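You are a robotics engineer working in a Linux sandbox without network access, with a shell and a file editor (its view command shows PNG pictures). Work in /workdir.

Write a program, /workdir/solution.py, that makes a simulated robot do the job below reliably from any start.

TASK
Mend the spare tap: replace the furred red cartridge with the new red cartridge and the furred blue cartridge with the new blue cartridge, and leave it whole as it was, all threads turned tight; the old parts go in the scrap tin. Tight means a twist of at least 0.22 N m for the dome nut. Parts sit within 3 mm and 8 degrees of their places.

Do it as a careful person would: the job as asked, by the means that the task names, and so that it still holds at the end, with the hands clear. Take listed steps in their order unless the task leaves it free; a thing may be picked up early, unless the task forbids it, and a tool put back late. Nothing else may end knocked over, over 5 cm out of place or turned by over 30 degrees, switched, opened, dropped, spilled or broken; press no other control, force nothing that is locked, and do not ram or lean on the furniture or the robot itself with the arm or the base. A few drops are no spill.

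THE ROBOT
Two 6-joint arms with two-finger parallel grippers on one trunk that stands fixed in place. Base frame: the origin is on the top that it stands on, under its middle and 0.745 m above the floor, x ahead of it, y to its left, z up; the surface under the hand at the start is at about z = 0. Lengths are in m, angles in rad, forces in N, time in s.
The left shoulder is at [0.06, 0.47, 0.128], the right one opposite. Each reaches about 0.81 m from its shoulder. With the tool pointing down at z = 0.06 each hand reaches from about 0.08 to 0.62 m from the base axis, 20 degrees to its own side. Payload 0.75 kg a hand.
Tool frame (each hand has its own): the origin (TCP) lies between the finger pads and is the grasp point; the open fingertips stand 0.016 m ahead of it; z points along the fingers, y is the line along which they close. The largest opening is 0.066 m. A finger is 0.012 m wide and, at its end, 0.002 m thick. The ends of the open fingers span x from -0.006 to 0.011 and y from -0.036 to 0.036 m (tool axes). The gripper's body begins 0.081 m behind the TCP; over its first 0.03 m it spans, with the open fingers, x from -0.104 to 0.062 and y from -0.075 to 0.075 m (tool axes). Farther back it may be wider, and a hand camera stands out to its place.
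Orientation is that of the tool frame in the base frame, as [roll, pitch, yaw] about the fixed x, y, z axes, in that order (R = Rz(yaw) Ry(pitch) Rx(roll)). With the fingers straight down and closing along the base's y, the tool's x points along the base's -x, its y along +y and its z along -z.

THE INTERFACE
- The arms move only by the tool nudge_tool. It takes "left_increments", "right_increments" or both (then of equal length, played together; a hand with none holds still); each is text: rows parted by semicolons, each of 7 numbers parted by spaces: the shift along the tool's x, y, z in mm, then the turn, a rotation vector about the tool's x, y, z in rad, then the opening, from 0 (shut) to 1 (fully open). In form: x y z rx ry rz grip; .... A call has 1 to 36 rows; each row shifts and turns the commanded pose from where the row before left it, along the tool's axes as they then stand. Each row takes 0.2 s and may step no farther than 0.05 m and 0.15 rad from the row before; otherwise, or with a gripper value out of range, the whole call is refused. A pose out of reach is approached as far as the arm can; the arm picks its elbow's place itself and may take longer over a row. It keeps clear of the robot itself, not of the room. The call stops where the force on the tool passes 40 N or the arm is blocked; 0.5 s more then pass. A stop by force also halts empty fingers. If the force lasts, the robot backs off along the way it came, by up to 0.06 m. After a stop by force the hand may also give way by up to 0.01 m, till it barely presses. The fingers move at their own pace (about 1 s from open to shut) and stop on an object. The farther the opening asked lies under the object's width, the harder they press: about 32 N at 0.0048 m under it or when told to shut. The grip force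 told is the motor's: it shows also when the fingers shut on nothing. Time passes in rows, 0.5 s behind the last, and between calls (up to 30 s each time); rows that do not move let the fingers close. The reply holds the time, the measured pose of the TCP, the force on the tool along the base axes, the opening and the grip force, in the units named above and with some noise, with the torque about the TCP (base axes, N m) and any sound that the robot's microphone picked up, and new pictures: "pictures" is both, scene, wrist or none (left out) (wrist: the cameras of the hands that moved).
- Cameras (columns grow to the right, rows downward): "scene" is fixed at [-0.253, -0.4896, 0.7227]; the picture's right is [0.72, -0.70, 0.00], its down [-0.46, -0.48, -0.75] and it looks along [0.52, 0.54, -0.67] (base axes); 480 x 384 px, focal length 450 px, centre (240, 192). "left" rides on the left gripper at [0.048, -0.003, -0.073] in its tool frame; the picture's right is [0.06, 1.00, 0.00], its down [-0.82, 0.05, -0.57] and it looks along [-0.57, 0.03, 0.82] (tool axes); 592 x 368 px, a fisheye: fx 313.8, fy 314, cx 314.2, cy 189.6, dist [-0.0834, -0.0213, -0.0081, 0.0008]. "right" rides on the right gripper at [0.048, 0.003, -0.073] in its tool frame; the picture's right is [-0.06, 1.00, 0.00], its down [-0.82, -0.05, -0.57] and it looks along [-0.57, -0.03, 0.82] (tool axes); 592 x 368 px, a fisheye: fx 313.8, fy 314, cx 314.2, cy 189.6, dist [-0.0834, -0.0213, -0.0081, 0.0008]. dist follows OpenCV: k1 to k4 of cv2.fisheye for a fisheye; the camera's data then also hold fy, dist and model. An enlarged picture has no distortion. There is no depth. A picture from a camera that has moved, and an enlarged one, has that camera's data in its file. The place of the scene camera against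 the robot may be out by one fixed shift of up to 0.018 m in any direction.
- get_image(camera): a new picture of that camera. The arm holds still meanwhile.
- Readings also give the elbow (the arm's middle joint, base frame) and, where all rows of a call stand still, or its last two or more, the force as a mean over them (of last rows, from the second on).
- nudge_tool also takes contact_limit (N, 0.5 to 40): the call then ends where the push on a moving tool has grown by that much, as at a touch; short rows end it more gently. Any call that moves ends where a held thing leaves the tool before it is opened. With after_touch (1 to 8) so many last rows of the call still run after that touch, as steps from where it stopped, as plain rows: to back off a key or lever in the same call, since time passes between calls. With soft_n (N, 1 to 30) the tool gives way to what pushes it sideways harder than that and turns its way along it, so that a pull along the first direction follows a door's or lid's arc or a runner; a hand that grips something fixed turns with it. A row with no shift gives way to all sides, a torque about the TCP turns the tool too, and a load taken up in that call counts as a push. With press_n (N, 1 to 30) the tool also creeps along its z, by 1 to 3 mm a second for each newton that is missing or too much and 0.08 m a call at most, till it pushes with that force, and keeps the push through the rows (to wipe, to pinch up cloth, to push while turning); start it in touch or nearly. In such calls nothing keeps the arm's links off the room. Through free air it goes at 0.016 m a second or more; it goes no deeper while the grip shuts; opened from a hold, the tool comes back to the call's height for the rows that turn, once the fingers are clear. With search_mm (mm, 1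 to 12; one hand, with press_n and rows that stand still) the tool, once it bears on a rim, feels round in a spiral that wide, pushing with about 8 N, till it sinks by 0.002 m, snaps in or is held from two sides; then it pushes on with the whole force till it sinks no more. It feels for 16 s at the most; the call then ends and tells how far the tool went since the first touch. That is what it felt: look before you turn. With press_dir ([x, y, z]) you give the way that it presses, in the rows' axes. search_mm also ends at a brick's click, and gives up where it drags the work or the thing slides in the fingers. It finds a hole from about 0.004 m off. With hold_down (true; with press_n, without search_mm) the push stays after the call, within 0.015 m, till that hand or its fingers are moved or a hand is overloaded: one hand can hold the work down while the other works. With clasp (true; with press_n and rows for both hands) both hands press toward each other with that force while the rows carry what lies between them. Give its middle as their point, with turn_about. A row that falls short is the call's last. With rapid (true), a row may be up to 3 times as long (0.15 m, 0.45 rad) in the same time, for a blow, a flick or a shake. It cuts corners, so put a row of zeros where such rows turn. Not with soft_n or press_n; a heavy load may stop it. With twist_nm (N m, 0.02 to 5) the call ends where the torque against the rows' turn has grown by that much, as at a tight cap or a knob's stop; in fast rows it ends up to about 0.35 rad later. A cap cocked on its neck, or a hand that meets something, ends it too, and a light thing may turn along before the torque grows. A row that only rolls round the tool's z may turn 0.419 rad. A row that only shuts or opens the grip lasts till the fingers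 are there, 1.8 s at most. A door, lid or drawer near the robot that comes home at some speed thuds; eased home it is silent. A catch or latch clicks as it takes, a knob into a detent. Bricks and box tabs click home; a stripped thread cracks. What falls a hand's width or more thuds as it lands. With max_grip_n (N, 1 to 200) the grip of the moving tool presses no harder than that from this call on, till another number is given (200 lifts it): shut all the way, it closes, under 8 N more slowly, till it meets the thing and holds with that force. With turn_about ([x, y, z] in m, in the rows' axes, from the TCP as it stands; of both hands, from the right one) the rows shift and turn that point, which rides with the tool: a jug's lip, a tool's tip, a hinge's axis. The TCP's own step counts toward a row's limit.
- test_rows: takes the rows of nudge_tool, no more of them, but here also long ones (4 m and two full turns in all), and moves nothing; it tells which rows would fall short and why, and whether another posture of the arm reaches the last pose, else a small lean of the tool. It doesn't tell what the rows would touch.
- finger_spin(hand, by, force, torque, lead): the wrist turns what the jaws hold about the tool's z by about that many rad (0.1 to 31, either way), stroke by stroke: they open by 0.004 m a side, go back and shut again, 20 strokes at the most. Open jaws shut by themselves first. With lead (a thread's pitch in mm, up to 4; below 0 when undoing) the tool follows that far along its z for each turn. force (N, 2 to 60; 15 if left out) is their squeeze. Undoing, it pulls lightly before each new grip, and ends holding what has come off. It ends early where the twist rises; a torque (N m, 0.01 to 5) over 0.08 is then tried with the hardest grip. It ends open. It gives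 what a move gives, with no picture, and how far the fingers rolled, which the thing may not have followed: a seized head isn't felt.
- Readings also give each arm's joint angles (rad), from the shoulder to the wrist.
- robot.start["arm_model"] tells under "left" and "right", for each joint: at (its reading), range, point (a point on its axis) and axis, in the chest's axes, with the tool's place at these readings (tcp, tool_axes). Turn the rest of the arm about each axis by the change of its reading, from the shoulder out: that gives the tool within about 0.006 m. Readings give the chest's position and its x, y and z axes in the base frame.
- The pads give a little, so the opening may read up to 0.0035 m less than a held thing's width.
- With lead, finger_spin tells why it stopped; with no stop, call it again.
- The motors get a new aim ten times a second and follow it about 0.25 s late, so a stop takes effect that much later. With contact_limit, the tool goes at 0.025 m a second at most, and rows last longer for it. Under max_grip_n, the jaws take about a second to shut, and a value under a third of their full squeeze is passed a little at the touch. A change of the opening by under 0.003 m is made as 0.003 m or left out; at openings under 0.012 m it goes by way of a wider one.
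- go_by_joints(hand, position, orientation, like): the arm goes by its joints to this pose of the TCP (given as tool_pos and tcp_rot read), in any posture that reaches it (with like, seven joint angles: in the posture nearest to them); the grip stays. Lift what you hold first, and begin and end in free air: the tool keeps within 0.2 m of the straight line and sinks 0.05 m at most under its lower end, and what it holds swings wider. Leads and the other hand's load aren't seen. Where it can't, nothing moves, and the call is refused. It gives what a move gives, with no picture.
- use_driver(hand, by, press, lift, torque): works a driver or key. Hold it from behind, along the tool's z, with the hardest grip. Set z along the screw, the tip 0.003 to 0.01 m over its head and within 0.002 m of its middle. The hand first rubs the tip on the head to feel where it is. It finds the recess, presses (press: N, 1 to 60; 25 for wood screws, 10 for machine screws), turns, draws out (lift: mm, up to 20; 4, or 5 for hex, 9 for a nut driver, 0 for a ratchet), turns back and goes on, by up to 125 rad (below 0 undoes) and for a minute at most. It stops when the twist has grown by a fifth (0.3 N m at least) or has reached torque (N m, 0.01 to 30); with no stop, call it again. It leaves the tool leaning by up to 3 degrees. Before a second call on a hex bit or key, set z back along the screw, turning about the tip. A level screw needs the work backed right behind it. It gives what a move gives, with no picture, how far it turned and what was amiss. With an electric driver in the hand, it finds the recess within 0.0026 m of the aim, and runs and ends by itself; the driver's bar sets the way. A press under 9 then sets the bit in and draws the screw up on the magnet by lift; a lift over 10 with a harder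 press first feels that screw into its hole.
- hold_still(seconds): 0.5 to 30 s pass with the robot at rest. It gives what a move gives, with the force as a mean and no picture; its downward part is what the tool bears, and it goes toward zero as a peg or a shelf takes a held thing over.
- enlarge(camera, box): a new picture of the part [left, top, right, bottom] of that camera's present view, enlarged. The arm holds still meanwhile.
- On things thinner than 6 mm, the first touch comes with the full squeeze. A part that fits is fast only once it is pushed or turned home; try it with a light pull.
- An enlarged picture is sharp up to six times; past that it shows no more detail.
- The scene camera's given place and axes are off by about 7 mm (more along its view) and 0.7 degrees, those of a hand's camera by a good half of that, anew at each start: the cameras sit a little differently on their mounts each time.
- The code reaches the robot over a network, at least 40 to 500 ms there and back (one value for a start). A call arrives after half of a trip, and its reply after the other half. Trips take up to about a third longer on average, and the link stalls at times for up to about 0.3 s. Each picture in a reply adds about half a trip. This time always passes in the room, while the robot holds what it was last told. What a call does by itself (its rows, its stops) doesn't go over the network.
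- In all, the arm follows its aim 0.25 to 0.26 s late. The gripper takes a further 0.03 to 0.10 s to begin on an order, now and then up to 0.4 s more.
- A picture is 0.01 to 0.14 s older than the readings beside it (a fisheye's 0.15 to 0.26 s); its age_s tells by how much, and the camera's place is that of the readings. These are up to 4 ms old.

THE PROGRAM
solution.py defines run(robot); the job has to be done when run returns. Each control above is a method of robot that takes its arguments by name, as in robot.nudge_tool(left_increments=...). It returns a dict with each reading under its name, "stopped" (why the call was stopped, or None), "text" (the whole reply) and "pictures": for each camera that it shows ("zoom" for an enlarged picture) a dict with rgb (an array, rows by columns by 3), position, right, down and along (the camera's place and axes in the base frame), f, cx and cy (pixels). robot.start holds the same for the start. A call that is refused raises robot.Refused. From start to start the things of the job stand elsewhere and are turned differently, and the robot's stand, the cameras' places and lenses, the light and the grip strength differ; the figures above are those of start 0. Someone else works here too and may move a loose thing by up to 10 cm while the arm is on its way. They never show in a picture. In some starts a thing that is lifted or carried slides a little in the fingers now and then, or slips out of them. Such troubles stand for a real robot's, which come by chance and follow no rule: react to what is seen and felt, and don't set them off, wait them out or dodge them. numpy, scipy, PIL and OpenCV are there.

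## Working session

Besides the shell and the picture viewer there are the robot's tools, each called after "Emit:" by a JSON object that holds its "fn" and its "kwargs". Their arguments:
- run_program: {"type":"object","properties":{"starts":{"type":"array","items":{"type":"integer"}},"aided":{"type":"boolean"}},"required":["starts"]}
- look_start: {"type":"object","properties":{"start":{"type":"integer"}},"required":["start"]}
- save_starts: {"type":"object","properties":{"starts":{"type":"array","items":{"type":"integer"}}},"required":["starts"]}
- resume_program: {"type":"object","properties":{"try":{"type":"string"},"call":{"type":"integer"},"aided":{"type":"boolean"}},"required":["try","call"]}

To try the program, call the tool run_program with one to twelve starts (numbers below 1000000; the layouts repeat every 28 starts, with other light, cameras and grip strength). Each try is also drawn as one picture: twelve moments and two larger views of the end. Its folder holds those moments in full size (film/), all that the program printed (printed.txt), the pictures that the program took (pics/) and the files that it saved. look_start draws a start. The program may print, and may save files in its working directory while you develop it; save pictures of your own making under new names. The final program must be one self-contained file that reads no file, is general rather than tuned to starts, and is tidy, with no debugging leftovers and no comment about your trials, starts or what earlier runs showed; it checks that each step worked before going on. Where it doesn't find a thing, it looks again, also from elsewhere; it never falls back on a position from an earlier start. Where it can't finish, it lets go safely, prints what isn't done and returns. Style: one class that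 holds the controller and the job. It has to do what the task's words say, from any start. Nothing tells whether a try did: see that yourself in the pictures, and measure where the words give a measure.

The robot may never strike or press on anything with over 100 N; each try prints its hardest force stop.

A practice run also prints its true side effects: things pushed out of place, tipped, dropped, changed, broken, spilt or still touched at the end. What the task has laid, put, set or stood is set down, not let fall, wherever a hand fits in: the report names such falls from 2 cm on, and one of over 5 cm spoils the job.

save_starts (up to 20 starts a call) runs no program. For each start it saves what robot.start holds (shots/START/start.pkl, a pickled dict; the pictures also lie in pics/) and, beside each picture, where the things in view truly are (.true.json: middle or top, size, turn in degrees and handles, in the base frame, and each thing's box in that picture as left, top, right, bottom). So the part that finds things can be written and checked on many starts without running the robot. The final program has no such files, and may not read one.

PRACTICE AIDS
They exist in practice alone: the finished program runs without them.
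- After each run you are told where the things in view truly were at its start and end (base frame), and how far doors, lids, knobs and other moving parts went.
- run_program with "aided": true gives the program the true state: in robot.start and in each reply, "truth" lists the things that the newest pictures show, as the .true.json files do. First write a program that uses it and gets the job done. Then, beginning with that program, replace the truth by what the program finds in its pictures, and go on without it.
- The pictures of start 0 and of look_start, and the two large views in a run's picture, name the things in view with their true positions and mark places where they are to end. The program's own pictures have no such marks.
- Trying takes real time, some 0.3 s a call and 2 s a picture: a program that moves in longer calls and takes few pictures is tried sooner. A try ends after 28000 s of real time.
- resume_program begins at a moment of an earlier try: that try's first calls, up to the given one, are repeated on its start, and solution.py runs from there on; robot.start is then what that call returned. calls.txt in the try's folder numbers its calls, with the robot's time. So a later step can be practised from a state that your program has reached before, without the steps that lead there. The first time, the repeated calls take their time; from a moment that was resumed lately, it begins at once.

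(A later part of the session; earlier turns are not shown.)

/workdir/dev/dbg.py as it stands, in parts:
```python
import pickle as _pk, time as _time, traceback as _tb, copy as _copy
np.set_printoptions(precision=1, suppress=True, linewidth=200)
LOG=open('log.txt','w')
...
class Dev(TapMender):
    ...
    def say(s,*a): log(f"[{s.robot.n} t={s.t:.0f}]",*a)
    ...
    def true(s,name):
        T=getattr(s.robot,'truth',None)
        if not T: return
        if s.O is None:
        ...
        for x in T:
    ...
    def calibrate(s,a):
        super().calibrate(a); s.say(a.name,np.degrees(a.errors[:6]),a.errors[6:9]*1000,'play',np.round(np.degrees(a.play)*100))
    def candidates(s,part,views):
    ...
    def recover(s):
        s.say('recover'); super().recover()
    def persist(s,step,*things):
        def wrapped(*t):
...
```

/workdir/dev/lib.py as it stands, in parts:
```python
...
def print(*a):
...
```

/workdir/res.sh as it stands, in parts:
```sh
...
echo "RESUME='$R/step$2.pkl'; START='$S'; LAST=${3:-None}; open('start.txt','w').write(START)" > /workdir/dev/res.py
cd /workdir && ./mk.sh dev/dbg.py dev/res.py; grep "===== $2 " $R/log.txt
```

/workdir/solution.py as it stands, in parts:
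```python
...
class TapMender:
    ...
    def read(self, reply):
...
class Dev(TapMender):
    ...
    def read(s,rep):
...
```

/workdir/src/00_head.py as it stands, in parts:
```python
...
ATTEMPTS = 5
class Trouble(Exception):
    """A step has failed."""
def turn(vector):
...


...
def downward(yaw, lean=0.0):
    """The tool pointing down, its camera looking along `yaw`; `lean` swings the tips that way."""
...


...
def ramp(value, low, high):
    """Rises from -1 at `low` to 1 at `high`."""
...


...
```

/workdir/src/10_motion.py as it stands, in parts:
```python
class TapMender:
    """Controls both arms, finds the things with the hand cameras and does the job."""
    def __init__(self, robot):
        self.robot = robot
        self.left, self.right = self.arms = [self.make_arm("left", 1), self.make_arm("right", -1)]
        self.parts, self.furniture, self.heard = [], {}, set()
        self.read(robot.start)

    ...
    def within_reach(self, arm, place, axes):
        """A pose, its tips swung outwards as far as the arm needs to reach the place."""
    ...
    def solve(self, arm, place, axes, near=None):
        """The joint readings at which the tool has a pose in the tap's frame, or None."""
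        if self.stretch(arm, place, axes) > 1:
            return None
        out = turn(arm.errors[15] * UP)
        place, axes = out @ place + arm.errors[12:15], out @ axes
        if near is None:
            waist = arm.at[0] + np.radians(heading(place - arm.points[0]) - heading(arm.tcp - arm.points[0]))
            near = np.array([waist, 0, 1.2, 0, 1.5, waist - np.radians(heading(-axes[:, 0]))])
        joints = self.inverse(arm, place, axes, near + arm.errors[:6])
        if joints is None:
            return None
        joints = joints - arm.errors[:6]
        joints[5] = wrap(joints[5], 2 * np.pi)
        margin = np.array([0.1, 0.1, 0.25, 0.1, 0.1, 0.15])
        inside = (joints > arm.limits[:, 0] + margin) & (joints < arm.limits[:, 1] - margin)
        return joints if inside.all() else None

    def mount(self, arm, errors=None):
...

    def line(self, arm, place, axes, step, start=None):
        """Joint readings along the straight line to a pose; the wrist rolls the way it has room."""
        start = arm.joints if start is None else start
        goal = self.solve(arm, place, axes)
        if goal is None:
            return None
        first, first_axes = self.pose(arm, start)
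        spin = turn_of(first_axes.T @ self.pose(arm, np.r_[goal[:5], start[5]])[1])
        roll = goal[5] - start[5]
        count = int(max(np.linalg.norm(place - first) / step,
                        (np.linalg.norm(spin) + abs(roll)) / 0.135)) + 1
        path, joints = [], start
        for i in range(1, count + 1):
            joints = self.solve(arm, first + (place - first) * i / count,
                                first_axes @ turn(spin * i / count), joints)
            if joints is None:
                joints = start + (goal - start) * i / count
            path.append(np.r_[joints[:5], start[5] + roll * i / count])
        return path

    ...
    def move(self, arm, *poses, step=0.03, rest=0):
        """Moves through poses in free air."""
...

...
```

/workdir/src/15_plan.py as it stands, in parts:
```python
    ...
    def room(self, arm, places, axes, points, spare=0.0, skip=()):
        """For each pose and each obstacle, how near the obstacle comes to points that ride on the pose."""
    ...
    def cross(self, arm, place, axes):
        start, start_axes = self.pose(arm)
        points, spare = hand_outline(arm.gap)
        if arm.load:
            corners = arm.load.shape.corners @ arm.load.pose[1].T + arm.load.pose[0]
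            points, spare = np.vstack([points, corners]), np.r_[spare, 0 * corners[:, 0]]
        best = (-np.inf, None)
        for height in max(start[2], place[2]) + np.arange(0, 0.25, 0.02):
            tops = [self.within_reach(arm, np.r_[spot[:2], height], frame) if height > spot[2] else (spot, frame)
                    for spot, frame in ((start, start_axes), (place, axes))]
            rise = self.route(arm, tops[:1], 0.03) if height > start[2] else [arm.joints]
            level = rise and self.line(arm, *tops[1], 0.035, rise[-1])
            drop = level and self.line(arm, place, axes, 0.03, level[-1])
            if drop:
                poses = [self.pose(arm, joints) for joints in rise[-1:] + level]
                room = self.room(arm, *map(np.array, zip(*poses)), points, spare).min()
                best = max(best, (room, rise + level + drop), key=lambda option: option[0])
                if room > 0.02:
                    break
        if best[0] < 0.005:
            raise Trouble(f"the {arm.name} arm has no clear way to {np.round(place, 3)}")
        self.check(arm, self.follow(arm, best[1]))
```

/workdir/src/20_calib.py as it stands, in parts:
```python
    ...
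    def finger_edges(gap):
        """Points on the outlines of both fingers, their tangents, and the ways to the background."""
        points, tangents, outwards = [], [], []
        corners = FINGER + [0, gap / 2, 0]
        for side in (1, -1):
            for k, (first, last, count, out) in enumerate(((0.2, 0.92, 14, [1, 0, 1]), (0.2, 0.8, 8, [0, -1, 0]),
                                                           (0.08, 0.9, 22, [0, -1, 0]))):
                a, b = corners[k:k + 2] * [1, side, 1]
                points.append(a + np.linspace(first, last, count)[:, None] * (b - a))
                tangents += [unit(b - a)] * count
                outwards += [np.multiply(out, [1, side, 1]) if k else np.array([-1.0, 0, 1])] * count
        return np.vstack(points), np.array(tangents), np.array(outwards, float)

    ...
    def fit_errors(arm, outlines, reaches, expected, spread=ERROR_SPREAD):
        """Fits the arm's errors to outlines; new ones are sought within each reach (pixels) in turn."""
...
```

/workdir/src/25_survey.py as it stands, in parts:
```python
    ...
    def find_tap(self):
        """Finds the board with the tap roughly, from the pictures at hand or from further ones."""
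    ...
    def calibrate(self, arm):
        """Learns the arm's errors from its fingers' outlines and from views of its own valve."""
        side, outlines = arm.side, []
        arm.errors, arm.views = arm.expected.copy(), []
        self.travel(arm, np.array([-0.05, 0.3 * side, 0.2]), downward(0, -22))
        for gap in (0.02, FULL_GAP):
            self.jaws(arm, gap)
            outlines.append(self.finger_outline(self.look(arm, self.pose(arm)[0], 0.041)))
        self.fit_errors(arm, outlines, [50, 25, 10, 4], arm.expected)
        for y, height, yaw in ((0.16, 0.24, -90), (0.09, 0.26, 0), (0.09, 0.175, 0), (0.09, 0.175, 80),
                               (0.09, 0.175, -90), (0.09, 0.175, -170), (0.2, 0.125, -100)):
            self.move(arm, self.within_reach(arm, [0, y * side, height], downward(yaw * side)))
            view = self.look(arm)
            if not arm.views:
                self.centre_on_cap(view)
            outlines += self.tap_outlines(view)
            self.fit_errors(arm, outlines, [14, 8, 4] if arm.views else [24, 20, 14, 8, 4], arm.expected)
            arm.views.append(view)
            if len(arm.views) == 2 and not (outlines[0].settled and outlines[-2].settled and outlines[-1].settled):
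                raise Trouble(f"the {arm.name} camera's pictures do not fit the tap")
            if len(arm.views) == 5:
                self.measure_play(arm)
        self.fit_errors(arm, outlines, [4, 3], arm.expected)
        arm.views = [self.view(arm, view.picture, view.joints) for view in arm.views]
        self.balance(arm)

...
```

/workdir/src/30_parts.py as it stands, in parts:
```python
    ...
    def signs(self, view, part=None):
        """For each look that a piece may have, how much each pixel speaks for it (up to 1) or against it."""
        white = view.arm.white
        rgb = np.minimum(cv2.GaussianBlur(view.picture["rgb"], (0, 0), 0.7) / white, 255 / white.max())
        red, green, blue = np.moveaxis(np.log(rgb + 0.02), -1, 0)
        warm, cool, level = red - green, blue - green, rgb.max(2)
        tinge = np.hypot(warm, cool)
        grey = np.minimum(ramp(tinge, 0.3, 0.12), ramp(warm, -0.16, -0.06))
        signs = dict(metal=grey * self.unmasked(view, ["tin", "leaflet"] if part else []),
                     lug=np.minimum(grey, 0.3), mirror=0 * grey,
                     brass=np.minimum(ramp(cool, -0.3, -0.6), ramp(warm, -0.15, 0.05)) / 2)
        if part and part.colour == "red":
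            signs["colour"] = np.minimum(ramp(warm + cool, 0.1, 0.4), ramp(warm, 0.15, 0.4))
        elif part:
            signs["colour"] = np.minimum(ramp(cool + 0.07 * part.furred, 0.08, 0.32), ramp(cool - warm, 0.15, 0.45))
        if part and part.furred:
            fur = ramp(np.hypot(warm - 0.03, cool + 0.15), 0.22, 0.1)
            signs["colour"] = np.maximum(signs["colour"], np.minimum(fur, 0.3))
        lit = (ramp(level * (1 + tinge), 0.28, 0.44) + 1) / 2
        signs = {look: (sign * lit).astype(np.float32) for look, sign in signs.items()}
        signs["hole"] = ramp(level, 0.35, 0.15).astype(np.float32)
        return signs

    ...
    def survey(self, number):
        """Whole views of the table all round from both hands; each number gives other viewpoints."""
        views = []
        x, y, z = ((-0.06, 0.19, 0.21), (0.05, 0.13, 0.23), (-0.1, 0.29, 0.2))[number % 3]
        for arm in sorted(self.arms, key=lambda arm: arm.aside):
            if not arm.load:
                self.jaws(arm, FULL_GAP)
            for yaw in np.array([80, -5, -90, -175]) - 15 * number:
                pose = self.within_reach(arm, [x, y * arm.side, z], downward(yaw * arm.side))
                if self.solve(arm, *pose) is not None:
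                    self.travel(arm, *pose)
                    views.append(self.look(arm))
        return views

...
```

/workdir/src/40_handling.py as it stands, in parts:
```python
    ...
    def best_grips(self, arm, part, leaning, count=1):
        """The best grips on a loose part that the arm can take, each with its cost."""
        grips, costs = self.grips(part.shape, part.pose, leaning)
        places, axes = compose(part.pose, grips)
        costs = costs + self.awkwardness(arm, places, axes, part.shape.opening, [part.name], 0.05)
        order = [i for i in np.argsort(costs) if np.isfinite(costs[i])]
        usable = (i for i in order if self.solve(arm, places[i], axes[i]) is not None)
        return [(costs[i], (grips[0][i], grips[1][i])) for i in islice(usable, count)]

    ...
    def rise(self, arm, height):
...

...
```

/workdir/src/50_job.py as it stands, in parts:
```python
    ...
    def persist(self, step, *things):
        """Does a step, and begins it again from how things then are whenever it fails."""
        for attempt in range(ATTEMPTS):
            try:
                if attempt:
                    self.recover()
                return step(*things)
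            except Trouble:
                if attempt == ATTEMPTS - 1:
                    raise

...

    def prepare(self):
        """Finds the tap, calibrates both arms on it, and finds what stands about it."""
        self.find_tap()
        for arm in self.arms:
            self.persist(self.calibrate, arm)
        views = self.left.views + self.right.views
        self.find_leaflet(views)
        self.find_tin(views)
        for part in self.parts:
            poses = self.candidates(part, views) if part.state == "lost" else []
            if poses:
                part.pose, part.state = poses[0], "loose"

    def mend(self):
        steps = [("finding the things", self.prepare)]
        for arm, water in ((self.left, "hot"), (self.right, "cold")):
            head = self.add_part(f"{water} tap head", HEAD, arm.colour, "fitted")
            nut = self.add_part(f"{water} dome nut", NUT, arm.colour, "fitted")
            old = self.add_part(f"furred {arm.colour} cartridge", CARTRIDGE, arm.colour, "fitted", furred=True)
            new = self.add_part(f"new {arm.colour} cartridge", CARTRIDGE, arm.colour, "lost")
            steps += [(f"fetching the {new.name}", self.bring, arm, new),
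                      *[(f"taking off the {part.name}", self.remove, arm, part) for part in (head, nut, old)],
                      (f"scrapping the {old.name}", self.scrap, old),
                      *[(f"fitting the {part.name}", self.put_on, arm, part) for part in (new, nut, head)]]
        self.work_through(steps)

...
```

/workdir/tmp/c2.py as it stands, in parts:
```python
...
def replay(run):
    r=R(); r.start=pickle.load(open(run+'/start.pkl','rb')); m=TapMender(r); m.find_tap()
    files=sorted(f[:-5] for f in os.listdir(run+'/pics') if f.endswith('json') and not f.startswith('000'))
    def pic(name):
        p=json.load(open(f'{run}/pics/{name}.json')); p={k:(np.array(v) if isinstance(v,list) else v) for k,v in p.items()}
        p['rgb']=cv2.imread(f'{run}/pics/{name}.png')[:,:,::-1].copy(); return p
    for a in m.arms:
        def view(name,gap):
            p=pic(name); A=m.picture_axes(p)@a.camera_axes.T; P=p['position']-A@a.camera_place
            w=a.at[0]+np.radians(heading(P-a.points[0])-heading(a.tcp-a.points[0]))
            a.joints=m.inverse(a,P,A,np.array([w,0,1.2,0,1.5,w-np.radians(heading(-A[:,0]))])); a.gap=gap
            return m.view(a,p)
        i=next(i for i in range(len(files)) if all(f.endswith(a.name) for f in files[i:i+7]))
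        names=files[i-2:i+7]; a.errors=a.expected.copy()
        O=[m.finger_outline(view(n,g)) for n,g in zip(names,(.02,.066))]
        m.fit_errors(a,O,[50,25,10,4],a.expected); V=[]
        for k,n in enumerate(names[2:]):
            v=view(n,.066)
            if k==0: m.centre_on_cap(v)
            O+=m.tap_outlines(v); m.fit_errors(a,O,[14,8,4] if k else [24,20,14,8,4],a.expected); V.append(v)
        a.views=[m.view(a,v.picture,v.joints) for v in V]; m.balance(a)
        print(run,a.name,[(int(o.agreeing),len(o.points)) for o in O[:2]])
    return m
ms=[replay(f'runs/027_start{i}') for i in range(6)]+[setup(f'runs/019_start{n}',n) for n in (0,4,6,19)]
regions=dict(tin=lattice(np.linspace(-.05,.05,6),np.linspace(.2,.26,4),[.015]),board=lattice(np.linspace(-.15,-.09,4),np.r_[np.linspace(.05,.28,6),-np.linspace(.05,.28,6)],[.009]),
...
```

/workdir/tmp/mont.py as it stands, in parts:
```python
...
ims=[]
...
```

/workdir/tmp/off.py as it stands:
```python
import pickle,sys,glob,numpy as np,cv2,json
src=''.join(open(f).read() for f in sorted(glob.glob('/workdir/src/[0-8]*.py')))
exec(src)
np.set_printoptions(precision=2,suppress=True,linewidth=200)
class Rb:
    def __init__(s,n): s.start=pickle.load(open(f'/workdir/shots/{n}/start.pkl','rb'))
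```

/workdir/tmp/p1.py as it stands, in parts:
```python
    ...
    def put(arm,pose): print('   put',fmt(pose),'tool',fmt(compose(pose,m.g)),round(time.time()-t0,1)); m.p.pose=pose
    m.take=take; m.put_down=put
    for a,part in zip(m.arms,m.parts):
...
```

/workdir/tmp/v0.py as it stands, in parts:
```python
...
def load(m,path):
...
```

```bash
cd /workdir && grep -n "outwards +=" src/20_calib.py runs/0{08,12,17,19,20,21}*/solution.py | cut -c1-200; cat > tmp/c3.py <<'E'
exec(open('/workdir/tmp/c2.py').read().split("ms=[")[0].replace("print(run,a.name,","print(run,a.name,np.degrees(a.errors[:6]),a.errors[6:12]*[1e3,1e3,1e3,57,57,57],"))
ms=[replay(f'runs/027_start{i}') for i in range(6)]
E
python3 tmp/c3.py; sed -i 's/outwards += \[np.multiply(out, \[1, side, 1\]) if k else np.array(\[-1.0, 0, 1\])\] \* count/outwards += [np.multiply(out, [1, side, 1])] * count/' src/20_calib.py; python3 tmp/c3.py
```

```text
src/20_calib.py:107:                outwards += [np.multiply(out, [1, side, 1]) if k else np.array([-1.0, 0, 1])] * count
runs/008_start8/solution.py:431:                outwards += [np.multiply(out, [1, side, 1]) if k else np.array([-1.0, 0, 1])] * count
runs/012_start8/solution.py:431:                outwards += [np.multiply(out, [1, side, 1]) if k else np.array([-1.0, 0, 1])] * count
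runs/017_start8/solution.py:431:                outwards += [np.multiply(out, [1, side, 1]) if k else np.array([-1.0, 0, 1])] * count
runs/019_start0/solution.py:584:                outwards += [np.multiply(out, [1, side, 1]) if k else np.array([-1.0, 0, 1])] * count
runs/019_start19/solution.py:584:                outwards += [np.multiply(out, [1, side, 1]) if k else np.array([-1.0, 0, 1])] * count
runs/019_start4/solution.py:584:                outwards += [np.multiply(out, [1, side, 1]) if k else np.array([-1.0, 0, 1])] * count
runs/019_start6/solution.py:584:                outwards += [np.multiply(out, [1, side, 1]) if k else np.array([-1.0, 0, 1])] * count
runs/020_start8/solution.py:708:                outwards += [np.multiply(out, [1, side, 1]) if k else np.array([-1.0, 0, 1])] * count
runs/021_start8/solution.py:710:                outwards += [np.multiply(out, [1, side, 1]) if k else np.array([-1.0, 0, 1])] * count
runs/027_start0 left [-0.12 -0.41  0.53  1.05 -1.58  1.51] [-0.33  2.03 -1.31 -0.17 -0.41  0.06] [(57, 67), (48, 67)]
runs/027_start0 right [ 0.11  0.16 -0.22  1.69 -0.08  0.41] [-1.9   1.03  0.84 -0.1  -0.79  0.11] [(60, 60), (59, 61)]
runs/027_start1 left [-0.05  0.22 -0.28  2.36 -1.13  1.25] [-5.79 -2.19  6.91 -0.45 -0.21 -0.02] [(50, 60), (35, 61)]
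runs/027_start1 right [ 0.06 -0.56  0.73 -0.54  1.08 -1.9 ] [-2.01  1.77 -4.97 -0.28 -0.09 -0.14] [(60, 60), (62, 62)]
runs/027_start2 left [ 0.07 -0.31  0.42 -2.48 -0.36 -2.89] [ 1.82  0.6   0.14 -0.18 -0.3   0.27] [(50, 62), (52, 62)]
runs/027_start2 right [ 0.13 -0.07  0.45 -2.13  0.68  0.32] [ 4.09 -1.97  6.79  0.22 -0.39 -0.34] [(60, 60), (54, 62)]
runs/027_start3 left [-0.14 -0.24  0.47  1.83  1.11 -3.28] [ 5.5  -0.59 -6.13 -0.46 -0.6   0.58] [(42, 52), (60, 60)]
runs/027_start3 right [ 0.07 -0.33  0.6  -2.99  0.14  2.68] [ 4.22 -1.32 -1.98  0.12 -0.11  0.33] [(50, 59), (54, 60)]
runs/027_start4 left [-0.22  0.41 -0.37  3.76 -0.92  0.47] [-1.23  2.02  5.87 -0.05  0.04  0.31] [(47, 59), (60, 61)]
runs/027_start4 right [-0.01 -0.68  0.95 -0.51 -0.86 -2.41] [ 1.5  -0.48 -7.09 -0.29 -0.54 -0.18] [(58, 62), (53, 60)]
runs/027_start5 left [ 0.09 -0.69  0.78 -3.97  0.76  0.87] [ 3.21  0.95  5.77 -0.46 -0.08 -0.01] [(60, 60), (64, 68)]
runs/027_start5 right [ 0.11 -0.17  0.29 -1.23  0.23  1.08] [-4.01  3.41  5.98 -0.01 -0.16  0.11] [(52, 60), (46, 61)]
runs/027_start0 left [-0.13 -0.47  0.54  1.08 -1.51  1.89] [-0.03  1.51  0.55 -0.19 -0.46 -0.37] [(88, 88), (84, 85)]
runs/027_start0 right [ 0.11  0.1  -0.16  1.69 -0.09  0.33] [-1.79  1.13  1.16 -0.1  -0.8   0.22] [(88, 88), (86, 86)]
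runs/027_start1 left [-0.05  0.18 -0.28  2.38 -1.06  1.16] [-5.44 -2.11  7.39 -0.44 -0.26  0.06] [(85, 88), (73, 81)]
runs/027_start1 right [ 0.07 -0.61  0.78 -0.55  1.09 -1.96] [-1.89  1.85 -4.63 -0.27 -0.1  -0.06] [(88, 88), (82, 84)]
runs/027_start2 left [ 0.06 -0.36  0.47 -2.48 -0.35 -2.51] [ 1.94  0.14  1.59 -0.2  -0.32 -0.15] [(58, 88), (67, 87)]
runs/027_start2 right [ 0.13 -0.12  0.51 -2.13  0.69  0.18] [ 4.27 -1.82  7.35  0.23 -0.41 -0.19] [(88, 88), (83, 85)]
runs/027_start3 left [-0.14 -0.3   0.53  1.83  1.12 -3.21] [ 5.69 -0.69 -5.72 -0.47 -0.62  0.5 ] [(75, 80), (88, 88)]
runs/027_start3 right [ 0.07 -0.39  0.65 -2.99  0.16  2.58] [ 4.41 -1.21 -1.3   0.12 -0.14  0.45] [(87, 87), (85, 88)]
runs/027_start4 left [-0.22  0.37 -0.33  3.76 -0.91  0.53] [-1.13  1.93  6.06 -0.05  0.03  0.23] [(76, 87), (84, 84)]
runs/027_start4 right [-0.   -0.72  0.99 -0.52 -0.85 -2.42] [ 1.68 -0.47 -6.31 -0.29 -0.56 -0.15] [(83, 86), (87, 88)]
runs/027_start5 left [ 0.09 -0.72  0.81 -3.97  0.76  1.  ] [ 3.33  0.79  5.98 -0.47 -0.09 -0.15] [(88, 88), (81, 81)]
runs/027_start5 right [ 0.11 -0.25  0.37 -1.25  0.24  1.18] [-3.79  3.27  6.72 -0.03 -0.18  0.04] [(82, 88), (74, 82)]
```

```bash
cd /workdir && for i in 4; do grep -iE "audit|=====|in hand" runs/027_start$i/log.txt | cut -c1-170; done; cat runs/027_start4/printed.txt | tail -20
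```

```text
[0 t=0] ===== 0 finding the things cpu 0
[68 t=119] ===== 1 fetching the new red cartridge cpu 25
[87 t=181]   audit carried new red cartridge [-0.2  0.8 -0. ] tilt 1 1 gap 0.0066
[89 t=183]   in hand [15.6 -0.  56.4] yaw=-90.0 z=[-14.8   0.  -55.3] -> [15.9 -0.2 55.9] yaw=-90.5 z=[-15.2   0.2 -55.2]
[99 t=199] ===== 2 taking off the hot tap head cpu 27
[126 t=247]   audit carried hot tap head [ 0.9 -1.2 -1. ] tilt 0 0 gap 0.0534
[137 t=266] ===== 3 taking off the hot dome nut cpu 28
[208 t=428]   audit carried hot dome nut [ 0.8 -0.1 -2.1] tilt 1 0 gap 0.0464
[220 t=449] ===== 4 taking off the furred red cartridge cpu 29
[241 t=485] ===== 5 scrapping the furred red cartridge cpu 29
[244 t=491]   audit carried furred red cartridge [-0.1 -3.1 -0.7] tilt 0 0 gap 0.0066
[249 t=498]   AUDIT carried furred red cartridge [ 3.7 -0.9 -0.9] tilt 0 0 gap 0.0066
[254 t=506]   audit carried furred red cartridge [-0.8  1.6 -1.6] tilt 0 1 gap 0.0066
[256 t=508]   in hand [ 0. -0. 62.] yaw=-0.2 z=[ -0.    0.  -57.3] -> [ 1.3  0.  61.4] yaw=-0.0 z=[ -0.5   0.  -57.3]
[268 t=528] ===== 6 fitting the new red cartridge cpu 30
[280 t=550]   audit carried new red cartridge [ 0.8 -1.3 -1. ] tilt 0 0 gap 0.0066
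[284 t=554]   in hand [ 0.8 -0.  59.1] yaw=-90.0 z=[ -0.    0.  -57.3] -> [ 2.4  0.1 58.9] yaw=-90.1 z=[ -1.8   0.  -57.3]
[309 t=596] ===== 7 fitting the hot dome nut cpu 31
[324 t=623]   audit carried hot dome nut [ 0.   0.1 -0.2] tilt 1 1 gap 0.046
[413 t=815] ===== 8 fitting the hot tap head cpu 32
[426 t=837]   audit carried hot tap head [0.9 0.7 0.3] tilt 1 1 gap 0.053
[430 t=840]   in hand [ 0.4 -0.  18.5] yaw=180.0 z=[ -0.    0.  -57.3] -> [ 1.4  0.1 18.8] yaw=180.0 z=[ -0.   -0.  -57.3]
[473 t=909] ===== 9 fetching the new blue cartridge cpu 32
[495 t=953]   audit carried new blue cartridge [-1.6 -0.2  0.5] tilt 90 91 gap 0.0234
[497 t=955]   in hand [33.8 -0.  -1.3] yaw=-82.1 z=[-55.8   0.   13. ] -> [34.5  0.1 -0.5] yaw=-83.0 z=[-56.2  -0.3  11.1]
[526 t=1020]   audit carried new blue cartridge [-0.2 -1.5 -1.7] tilt 2 1 gap 0.0234
[528 t=1021]   in hand [24.   0.  21.3] yaw=-114.3 z=[-47.6  -0.  -31.9] -> [24.1  0.6 21.7] yaw=-112.1 z=[-48.2  -1.4 -31. ]
[538 t=1039] ===== 10 taking off the cold tap head cpu 41
[573 t=1108]   AUDIT carried cold tap head [ 0.8 -3.5 -0.1] tilt 4 0 gap 0.0534
[584 t=1126] ===== 11 taking off the cold dome nut cpu 43
[653 t=1289]   audit carried cold dome nut [-1.9 -1.1 -2.5] tilt 0 0 gap 0.046
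[662 t=1304] ===== 12 taking off the furred blue cartridge cpu 45
[683 t=1342] ===== 13 scrapping the furred blue cartridge cpu 45
[686 t=1349]   AUDIT carried furred blue cartridge [-3.1  1.2 -1.4] tilt 1 0 gap 0.0066
[688 t=1350]   in hand [ 0.  -0.  59.6] yaw=-0.1 z=[ -0.    0.  -57.3] -> [-0.2  0.  59.3] yaw=-0.2 z=[ -0.4  -0.  -57.3]
[714 t=1405]   AUDIT carried furred blue cartridge [ 1.7 -3.1 -3.7] tilt 2 2 gap 0.0066
[719 t=1412]   AUDIT carried furred blue cartridge [ 4.9 -0.2 -3.5] tilt 1 0 gap 0.0066
[724 t=1418]   AUDIT carried furred blue cartridge [ 4.3  0.9 -3.6] tilt 0 0 gap 0.0066
[726 t=1420]   in hand [-1.9 -0.  60.5] yaw=-0.0 z=[ -0.    0.  -57.3] -> [-1.3  0.1 59.6] yaw=-0.1 z=[  0.3  -0.  -57.3]
[735 t=1435] ===== 14 fitting the new blue cartridge cpu 47
[750 t=1468]   audit carried new blue cartridge [0.8 0.2 2.9] tilt 0 1 gap 0.0066
[754 t=1471]   in hand [ 1.2 -0.  56.9] yaw=-0.0 z=[ -0.    0.  -57.3] -> [ 2.6  0.1 58.2] yaw=-0.3 z=[ -1.1  -0.1 -57.3]
[772 t=1501] ===== 15 fitting the cold dome nut cpu 48
[785 t=1525]   audit carried cold dome nut [ 0.3 -0.9  0.7] tilt 1 1 gap 0.0472
[874 t=1712] ===== 16 fitting the cold tap head cpu 49
[885 t=1738]   audit carried cold tap head [0.2 1.4 1.1] tilt 1 0 gap 0.0534
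[889 t=1742]   in hand [-0.9 -0.  19.4] yaw=180.0 z=[ -0.    0.  -57.3] -> [-0.2  0.2 19.8] yaw=-180.0 z=[ -0.    0.  -57.3]
```

```bash
cd /workdir && python3 - <<'E'
import re
def sub(f,a,b,n=1):
    s=open(f).read(); assert s.count(a)>=1,(f,a); assert n==0 or s.count(a)==n,(f,a,s.count(a)); open(f,'w').write(s.replace(a,b))
f='src/10_motion.py'
sub(f,'''        margin = np.array([0.1, 0.1, 0.25, 0.1, 0.1, 0.15])
        inside = (joints > arm.limits[:, 0] + margin) & (joints < arm.limits[:, 1] - margin)
        return joints if inside.all() else None
''','''        return joints if self.leeway(arm, joints) > 0.03 else None

    @staticmethod
    def leeway(arm, joints):
        """How far the joints are from the ends of their ranges."""
        return np.minimum(joints - arm.limits[:, 0], arm.limits[:, 1] - joints).min()

    def reaches(self, arm, place, axes):
        """Whether the arm can take a pose with room left for corrections."""
        joints = self.solve(arm, place, axes)
        return joints is not None and self.leeway(arm, joints) > 0.22
''')
sub(f,'''    def line(self, arm, place, axes, step, start=None):
        """Joint readings along the straight line to a pose; the wrist rolls the way it has room."""''',
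'''    def line(self, arm, place, axes, step, start=None, bow=0.0):
        """Joint readings along a line to a pose, straight or bowed away from the robot.

        The wrist rolls the way it has room.
        """''')
sub(f,'''        count = int(max(np.linalg.norm(place - first) / step,''','''        count = int(max((np.linalg.norm(place - first) + 2 * bow) / step,''')
sub(f,'''        for i in range(1, count + 1):
            joints = self.solve(arm, first + (place - first) * i / count,
                                first_axes @ turn(spin * i / count), joints)
            if joints is None:
                joints = start + (goal - start) * i / count
            path.append(np.r_[joints[:5], start[5] + roll * i / count])
''','''        for share in np.arange(1, count + 1) / count:
            between = first + (place - first) * share + [bow * np.sin(np.pi * share), 0, 0]
            joints = self.solve(arm, between, first_axes @ turn(spin * share), joints)
            if joints is None and bow:
                return None
            if joints is None:
                joints = start + (goal - start) * share
            path.append(np.r_[joints[:5], start[5] + roll * share])
''')
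f='src/15_plan.py'
sub(f,'self.solve(arm, places[i], axes[i]) is not None','self.reaches(arm, places[i], axes[i])')
sub(f,'''        for height in max(start[2], place[2]) + np.arange(0, 0.25, 0.02):''','''        for bow, height in product((0, 0.05, 0.1), max(start[2], place[2]) + np.arange(0, 0.25, 0.02)):''')
sub(f,'self.line(arm, *tops[1], 0.035, rise[-1])','self.line(arm, *tops[1], 0.035, rise[-1], bow)')
f='src/40_handling.py'
sub(f,'self.solve(arm, places[i], axes[i]) is not None','self.reaches(arm, places[i], axes[i])',2)
f='src/30_parts.py'
sub(f,'self.solve(arm, *pose) is not None','self.reaches(arm, *pose)')
sub(f,'''        grey = np.minimum(ramp(tinge, 0.3, 0.12), ramp(warm, -0.16, -0.06))
''','''        grey = np.min([ramp(np.abs(warm + cool), 0.28, 0.1), ramp(warm - cool, 0.38, 0.14),
                       ramp(cool - warm, 0.8, 0.4)], 0)
''')
E
python3 - <<'E'
exec(open('/workdir/tmp/off.py').read())
m=TapMender(Rb(0)); print(m.left.limits,m.right.limits,m.left.span,m.left.hand_length)
E
python3 tmp/mont.py tmp/m.png 4 384 $(for i in 0 1 2 3 4 5 6 7; do echo shots/$i/pics/*scene.png; done)
```

```text
[[-3.05  3.05]
 [-1.82  1.22]
 [ 0.03  3.11]
 [-3.05  3.05]
 [-1.83  2.2 ]
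 [-3.05  3.05]] [[-3.05  3.05]
 [-1.82  1.22]
 [ 0.03  3.11]
 [-3.05  3.05]
 [-1.83  2.2 ]
 [-3.05  3.05]] 0.605841799039978 0.1997225575642371
```

View /workdir/tmp/m.png

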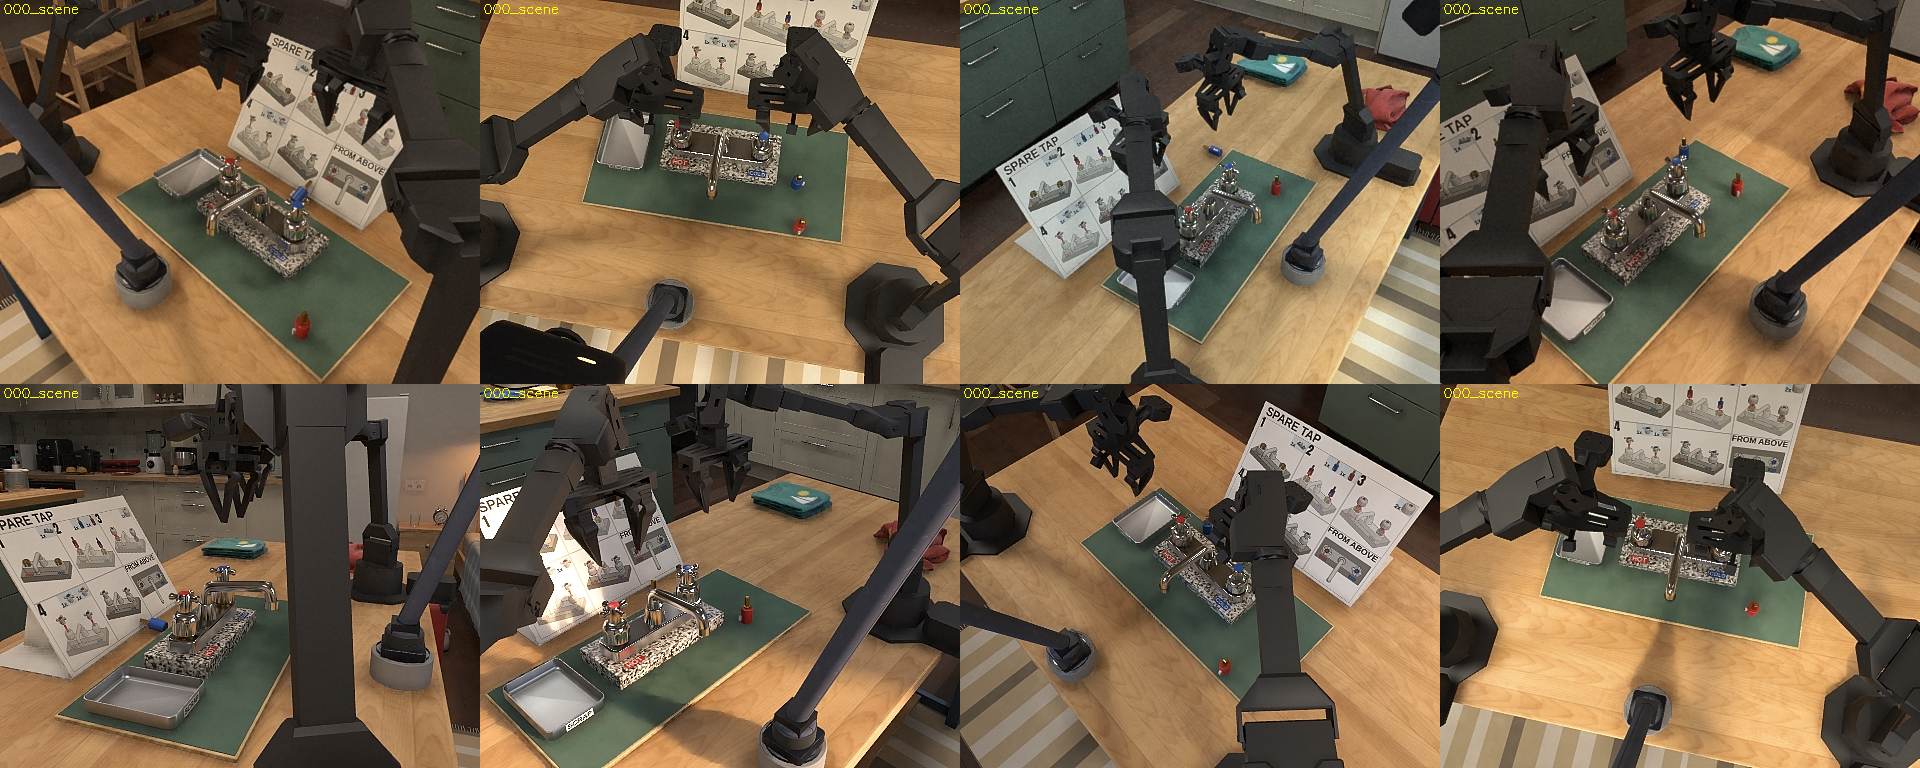

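```bash
cd /workdir && cat > tmp/ed.py <<'E'
def sub(f,a,b,n=1):
    f='/workdir/'+f; s=open(f).read(); assert s.count(a)>=1,(f,a); assert n==0 or s.count(a)==n,(f,a,s.count(a)); open(f,'w').write(s.replace(a,b))
E
python3 - <<'E'
exec(open('/workdir/tmp/ed.py').read())
f='src/25_survey.py'
sub(f,'''np.array([-0.05, 0.3 * side, 0.2]), downward(0, -22))''','''np.array([0.02 + 0.015 * self.attempt, 0.35 * side, 0.2]), downward(90 * side, -22))''')
sub(f,'''        self.fit_errors(arm, outlines, [50, 25, 10, 4], arm.expected)
''','''        self.fit_errors(arm, outlines, [50, 25, 10, 4], arm.expected)
        if min(outline.agreeing for outline in outlines) < 55:
            raise Trouble(f"the {arm.name} camera does not show the fingers clearly")
''')
sub(f,'''not (outlines[0].settled and outlines[-2].settled and outlines[-1].settled)''','''not (outlines[-2].settled and outlines[-1].settled)''')
sub(f,'''            self.move(arm, self.within_reach(arm, [0, y * side, height], downward(yaw * side)))''','''            self.move(arm, self.within_reach(arm, [0, y * side, height], downward(yaw * side)))''')
f='src/10_motion.py'
sub(f,"self.parts, self.furniture, self.heard = [], {}, set()","self.parts, self.furniture, self.heard, self.attempt = [], {}, set(), 0")
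f='src/50_job.py'
sub(f,'''        for attempt in range(ATTEMPTS):
            try:
                if attempt:
                    self.recover()
                return step(*things)
            except Trouble:
                if attempt == ATTEMPTS - 1:''','''        for self.attempt in range(ATTEMPTS):
            try:
                if self.attempt:
                    self.recover()
                return step(*things)
            except Trouble:
                if self.attempt == ATTEMPTS - 1:''')
sub(f,'''    def prepare(self):
        """Finds the tap, calibrates both arms on it, and finds what stands about it."""
        self.find_tap()
        for arm in self.arms:
            self.persist(self.calibrate, arm)
''','''    def take_stock(self):
        """Finds what stands about the tap in the views that the arms were calibrated on."""
''')
sub(f,'''        steps = [("finding the things", self.prepare)]
''','''        steps = [("finding the tap", self.find_tap),
                 *[(f"calibrating the {arm.name} arm", self.calibrate, arm) for arm in self.arms],
                 ("finding the things", self.take_stock)]
''')
f='dev/dbg.py'
sub(f,"np.set_printoptions(precision=1,","np.set_printoptions(precision=3,")
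sub(f,"s.say(a.name,np.degrees(a.errors[:6]),a.errors[6:9]*1000,'play',np.round(np.degrees(a.play)*100))",
 "s.say(a.name,np.round(np.degrees(a.errors[:6]),1),np.round(a.errors[6:9]*1000,1),'play',np.round(np.degrees(a.play)*100),'fingers',s.fing)\n        _pk.dump(dict(errors=a.errors,expected=a.expected,white=a.white,views=[(v.picture,v.joints,v.gap) for v in a.views]),open(a.name+'.pkl','wb'))\n    def fit_errors(s,arm,outlines,*a,**k):\n        TapMender.fit_errors(arm,outlines,*a,**k)\n        if len(outlines)>1: s.fing=[int(o.agreeing) for o in outlines[:2]]")
E
cat res.sh; ./mk.sh dev/dbg.py && python3 -c "import solution" && rm -f log.txt; sed -i 's/m.take=take; m.put_down=put/m.take=take; m.put_down=put; m.attempt=0/' tmp/p1.py; python3 tmp/p1.py
```

```text
#!/bin/sh
# res.sh RUN STEP [LAST]
R=/workdir/runs/$1
S=$R/start.pkl; [ -f $S ] || S=$(cat $R/start.txt)
echo "RESUME='$R/step$2.pkl'; START='$S'; LAST=${3:-None}; open('start.txt','w').write(START)" > /workdir/dev/res.py
cd /workdir && ./mk.sh dev/dbg.py dev/res.py; grep "===== $2 " $R/log.txt
0 red [-128. -222.    9.] yaw=149 z=[ 0.  0. 57.] [0.71 0.78]
0 blue [114.   4.  11.] yaw=96 z=[52. -0. 24.] [0.84 0.75]
   take right [-128. -222.   68.] yaw=-121 z=[  0.   0. -57.]
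   put [-138.  134.    9.] yaw=149 z=[ 0.  0. 57.] tool [-138.  134.   68.] yaw=-121 z=[  0.   0. -57.] 0.6
  final left [-138.  134.   68.] yaw=-121 z=[  0.   0. -57.]
   take right [143.   4.  30.] yaw=180 z=[  7.  -0. -57.]
   put [  86. -269.    9.] yaw=-135 z=[-0.  0. 57.] tool [  89. -273.   43.] yaw=-60 z=[-27.  47. -18.] 2.5
  final right [  86. -269.   68.] yaw=135 z=[  0.  -0. -57.]
4 red [ -63. -239.    8.] yaw=-51 z=[ 0.  0. 57.] [0.77 0.77]
4 blue [111. -33.  12.] yaw=-85 z=[57.  0.  8.] [0.81 0.79]
   take right [ -63. -239.   67.] yaw=-141 z=[ 12.   9. -55.]
   put [-142.  113.    9.] yaw=-21 z=[ 0.  0. 57.] tool [-142.  113.   68.] yaw=-111 z=[  5.  14. -55.] 0.6
  final left [-142.  113.   68.] yaw=-111 z=[  0.   0. -57.]
   take right [143. -33.  25.] yaw=-180 z=[ 21.   0. -53.]
   put [  42. -239.   21.] yaw=-180 z=[  0. -57.   0.] tool [  42. -272.   29.] yaw=90 z=[  0. -13. -56.] 2.2
   take right [  42. -271.   26.] yaw=90 z=[ -0.  33. -47.]
   put [  38. -247.    9.] yaw=-1 z=[ 0.  0. 57.] tool [  36. -252.   41.] yaw=-120 z=[ 23.  41. -33.] 4.8
  final right [  38. -247.   68.] yaw=89 z=[ -0.  -0. -57.]
6 red [-144. -198.    9.] yaw=-177 z=[ 0.  0. 57.] [0.68 0.77]
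6 blue [90. 94.  9.] yaw=-43 z=[ 0.  0. 57.] [0.71 0.7 ]
   take right [-144. -198.   68.] yaw=93 z=[  0.  -0. -57.]
   put [-142.  111.    9.] yaw=33 z=[ 0.  0. 57.] tool [-142.  111.   68.] yaw=-57 z=[ -0.   0. -57.] 0.5
  final left [-142.  111.   68.] yaw=123 z=[  0.  -0. -57.]
   take left [90. 94. 69.] yaw=47 z=[-20. -21. -50.]
   put [-142. -136.    9.] yaw=17 z=[ 0.  0. 57.] tool [-142. -136.   68.] yaw=107 z=[  8. -27. -50.] 1.3
  final right [-142. -136.   68.] yaw=107 z=[  0.  -0. -57.]
19 red [ -73. -178.    8.] yaw=-141 z=[ 0.  0. 57.] [0.77 0.74]
19 blue [119. -85.  13.] yaw=85 z=[57.  3. -2.] [0.82 0.71]
   take right [ -73. -178.   68.] yaw=-141 z=[  0.   0. -57.]
   put [-141.  114.    9.] yaw=-51 z=[ 0.  0. 57.] tool [-141.  114.   68.] yaw=-51 z=[ -0.   0. -57.] 0.5
  final left [-141.  114.   68.] yaw=-51 z=[ -0.   0. -57.]
   take right [151. -83.  20.] yaw=-177 z=[  7.   0. -57.]
   put [  83. -239.   21.] yaw=3 z=[  3. -57.  -0.] tool [  85. -271.   29.] yaw=93 z=[  0.  -9. -57.] 2.7
   take right [  85. -271.   26.] yaw=93 z=[ -2.  33. -47.]
   put [  84. -246.    9.] yaw=-69 z=[-0.  0. 57.] tool [  87. -250.   41.] yaw=-57 z=[-26.  39. -33.] 5.7
  final right [  84. -246.   68.] yaw=111 z=[  0.  -0. -57.]
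```

```bash
cd /workdir && ls shots/2/pics; python3 - <<'E'
import json,glob
for f in sorted(glob.glob('/workdir/shots/2/pics/*true.json'))[-1:]:
    T=json.load(open(f)); 
    for t in (T if isinstance(T,list) else T.get('things',T)): print(t)
E
```

```text
000_left.json
000_left.png
000_left.true.json
000_right.json
000_right.png
000_right.true.json
000_scene.json
000_scene.png
000_scene.true.json
{'name': 'new red cartridge', 'centre': [0.171, -0.198, 0.04], 'size': [0.025, 0.029, 0.062], 'yaw': 7.0, 'tilt': 0, 'foot_top_z': [0.009, 0.071], 'box': [311, 175, 321, 196]}
{'name': 'new blue cartridge', 'centre': [0.415, -0.258, 0.014], 'size': [0.025, 0.029, 0.062], 'yaw': -91.0, 'tilt': 90, 'foot_top_z': [-0.005, 0.033], 'box': [243, 145, 263, 157]}
{'name': 'dome nut', 'centre': [0.26, 0.09, 0.086], 'size': [0.047, 0.047, 0.035], 'yaw': -90.0, 'tilt': 0, 'foot_top_z': [0.069, 0.104], 'box': [219, 217, 239, 237]}
{'name': 'hot tap head', 'centre': [0.26, 0.09, 0.123], 'size': [0.057, 0.057, 0.032], 'yaw': -90.0, 'tilt': 0, 'foot_top_z': [0.107, 0.139], 'box': [218, 203, 240, 222]}
{'name': 'dome nut', 'centre': [0.26, -0.09, 0.086], 'size': [0.047, 0.047, 0.035], 'yaw': -90.0, 'tilt': 0, 'foot_top_z': [0.069, 0.104], 'box': [259, 174, 278, 193]}
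{'name': 'cold tap head', 'centre': [0.26, -0.09, 0.123], 'size': [0.057, 0.057, 0.032], 'yaw': -90.0, 'tilt': 0, 'foot_top_z': [0.107, 0.139], 'box': [258, 161, 279, 179]}
{'name': 'scrap', 'top': [0.26, 0.228, 0.013], 'size': [0.104, 0.144], 'yaw': -90.0}
{'name': 'spare tap', 'centre': [0.219, 0.0, 0.079], 'size': [0.27, 0.203, 0.141], 'yaw': -90.0, 'tilt': 0, 'foot_top_z': [0.009, 0.15], 'box': [219, 179, 302, 268]}
{'name': 'scrap tin', 'centre': [0.26, 0.228, 0.021], 'size': [0.11, 0.15, 0.024], 'yaw': -90.0, 'tilt': 0, 'foot_top_z': [0.009, 0.033], 'box': [157, 265, 235, 314]}
{'name': 'green work board', 'centre': [0.23, 0.0, 0.005], 'size': [0.6, 0.28, 0.009], 'yaw': -90.0, 'tilt': 0, 'foot_top_z': [0.0, 0.009], 'box': [140, 149, 358, 345]}
{'name': 'spare tap leaflet', 'centre': [0.529, 0.111, 0.133], 'size': [0.42, 0.193, 0.265], 'yaw': -95.0, 'tilt': 0, 'foot_top_z': [0.0, 0.265], 'box': [36, 94, 220, 280]}
```

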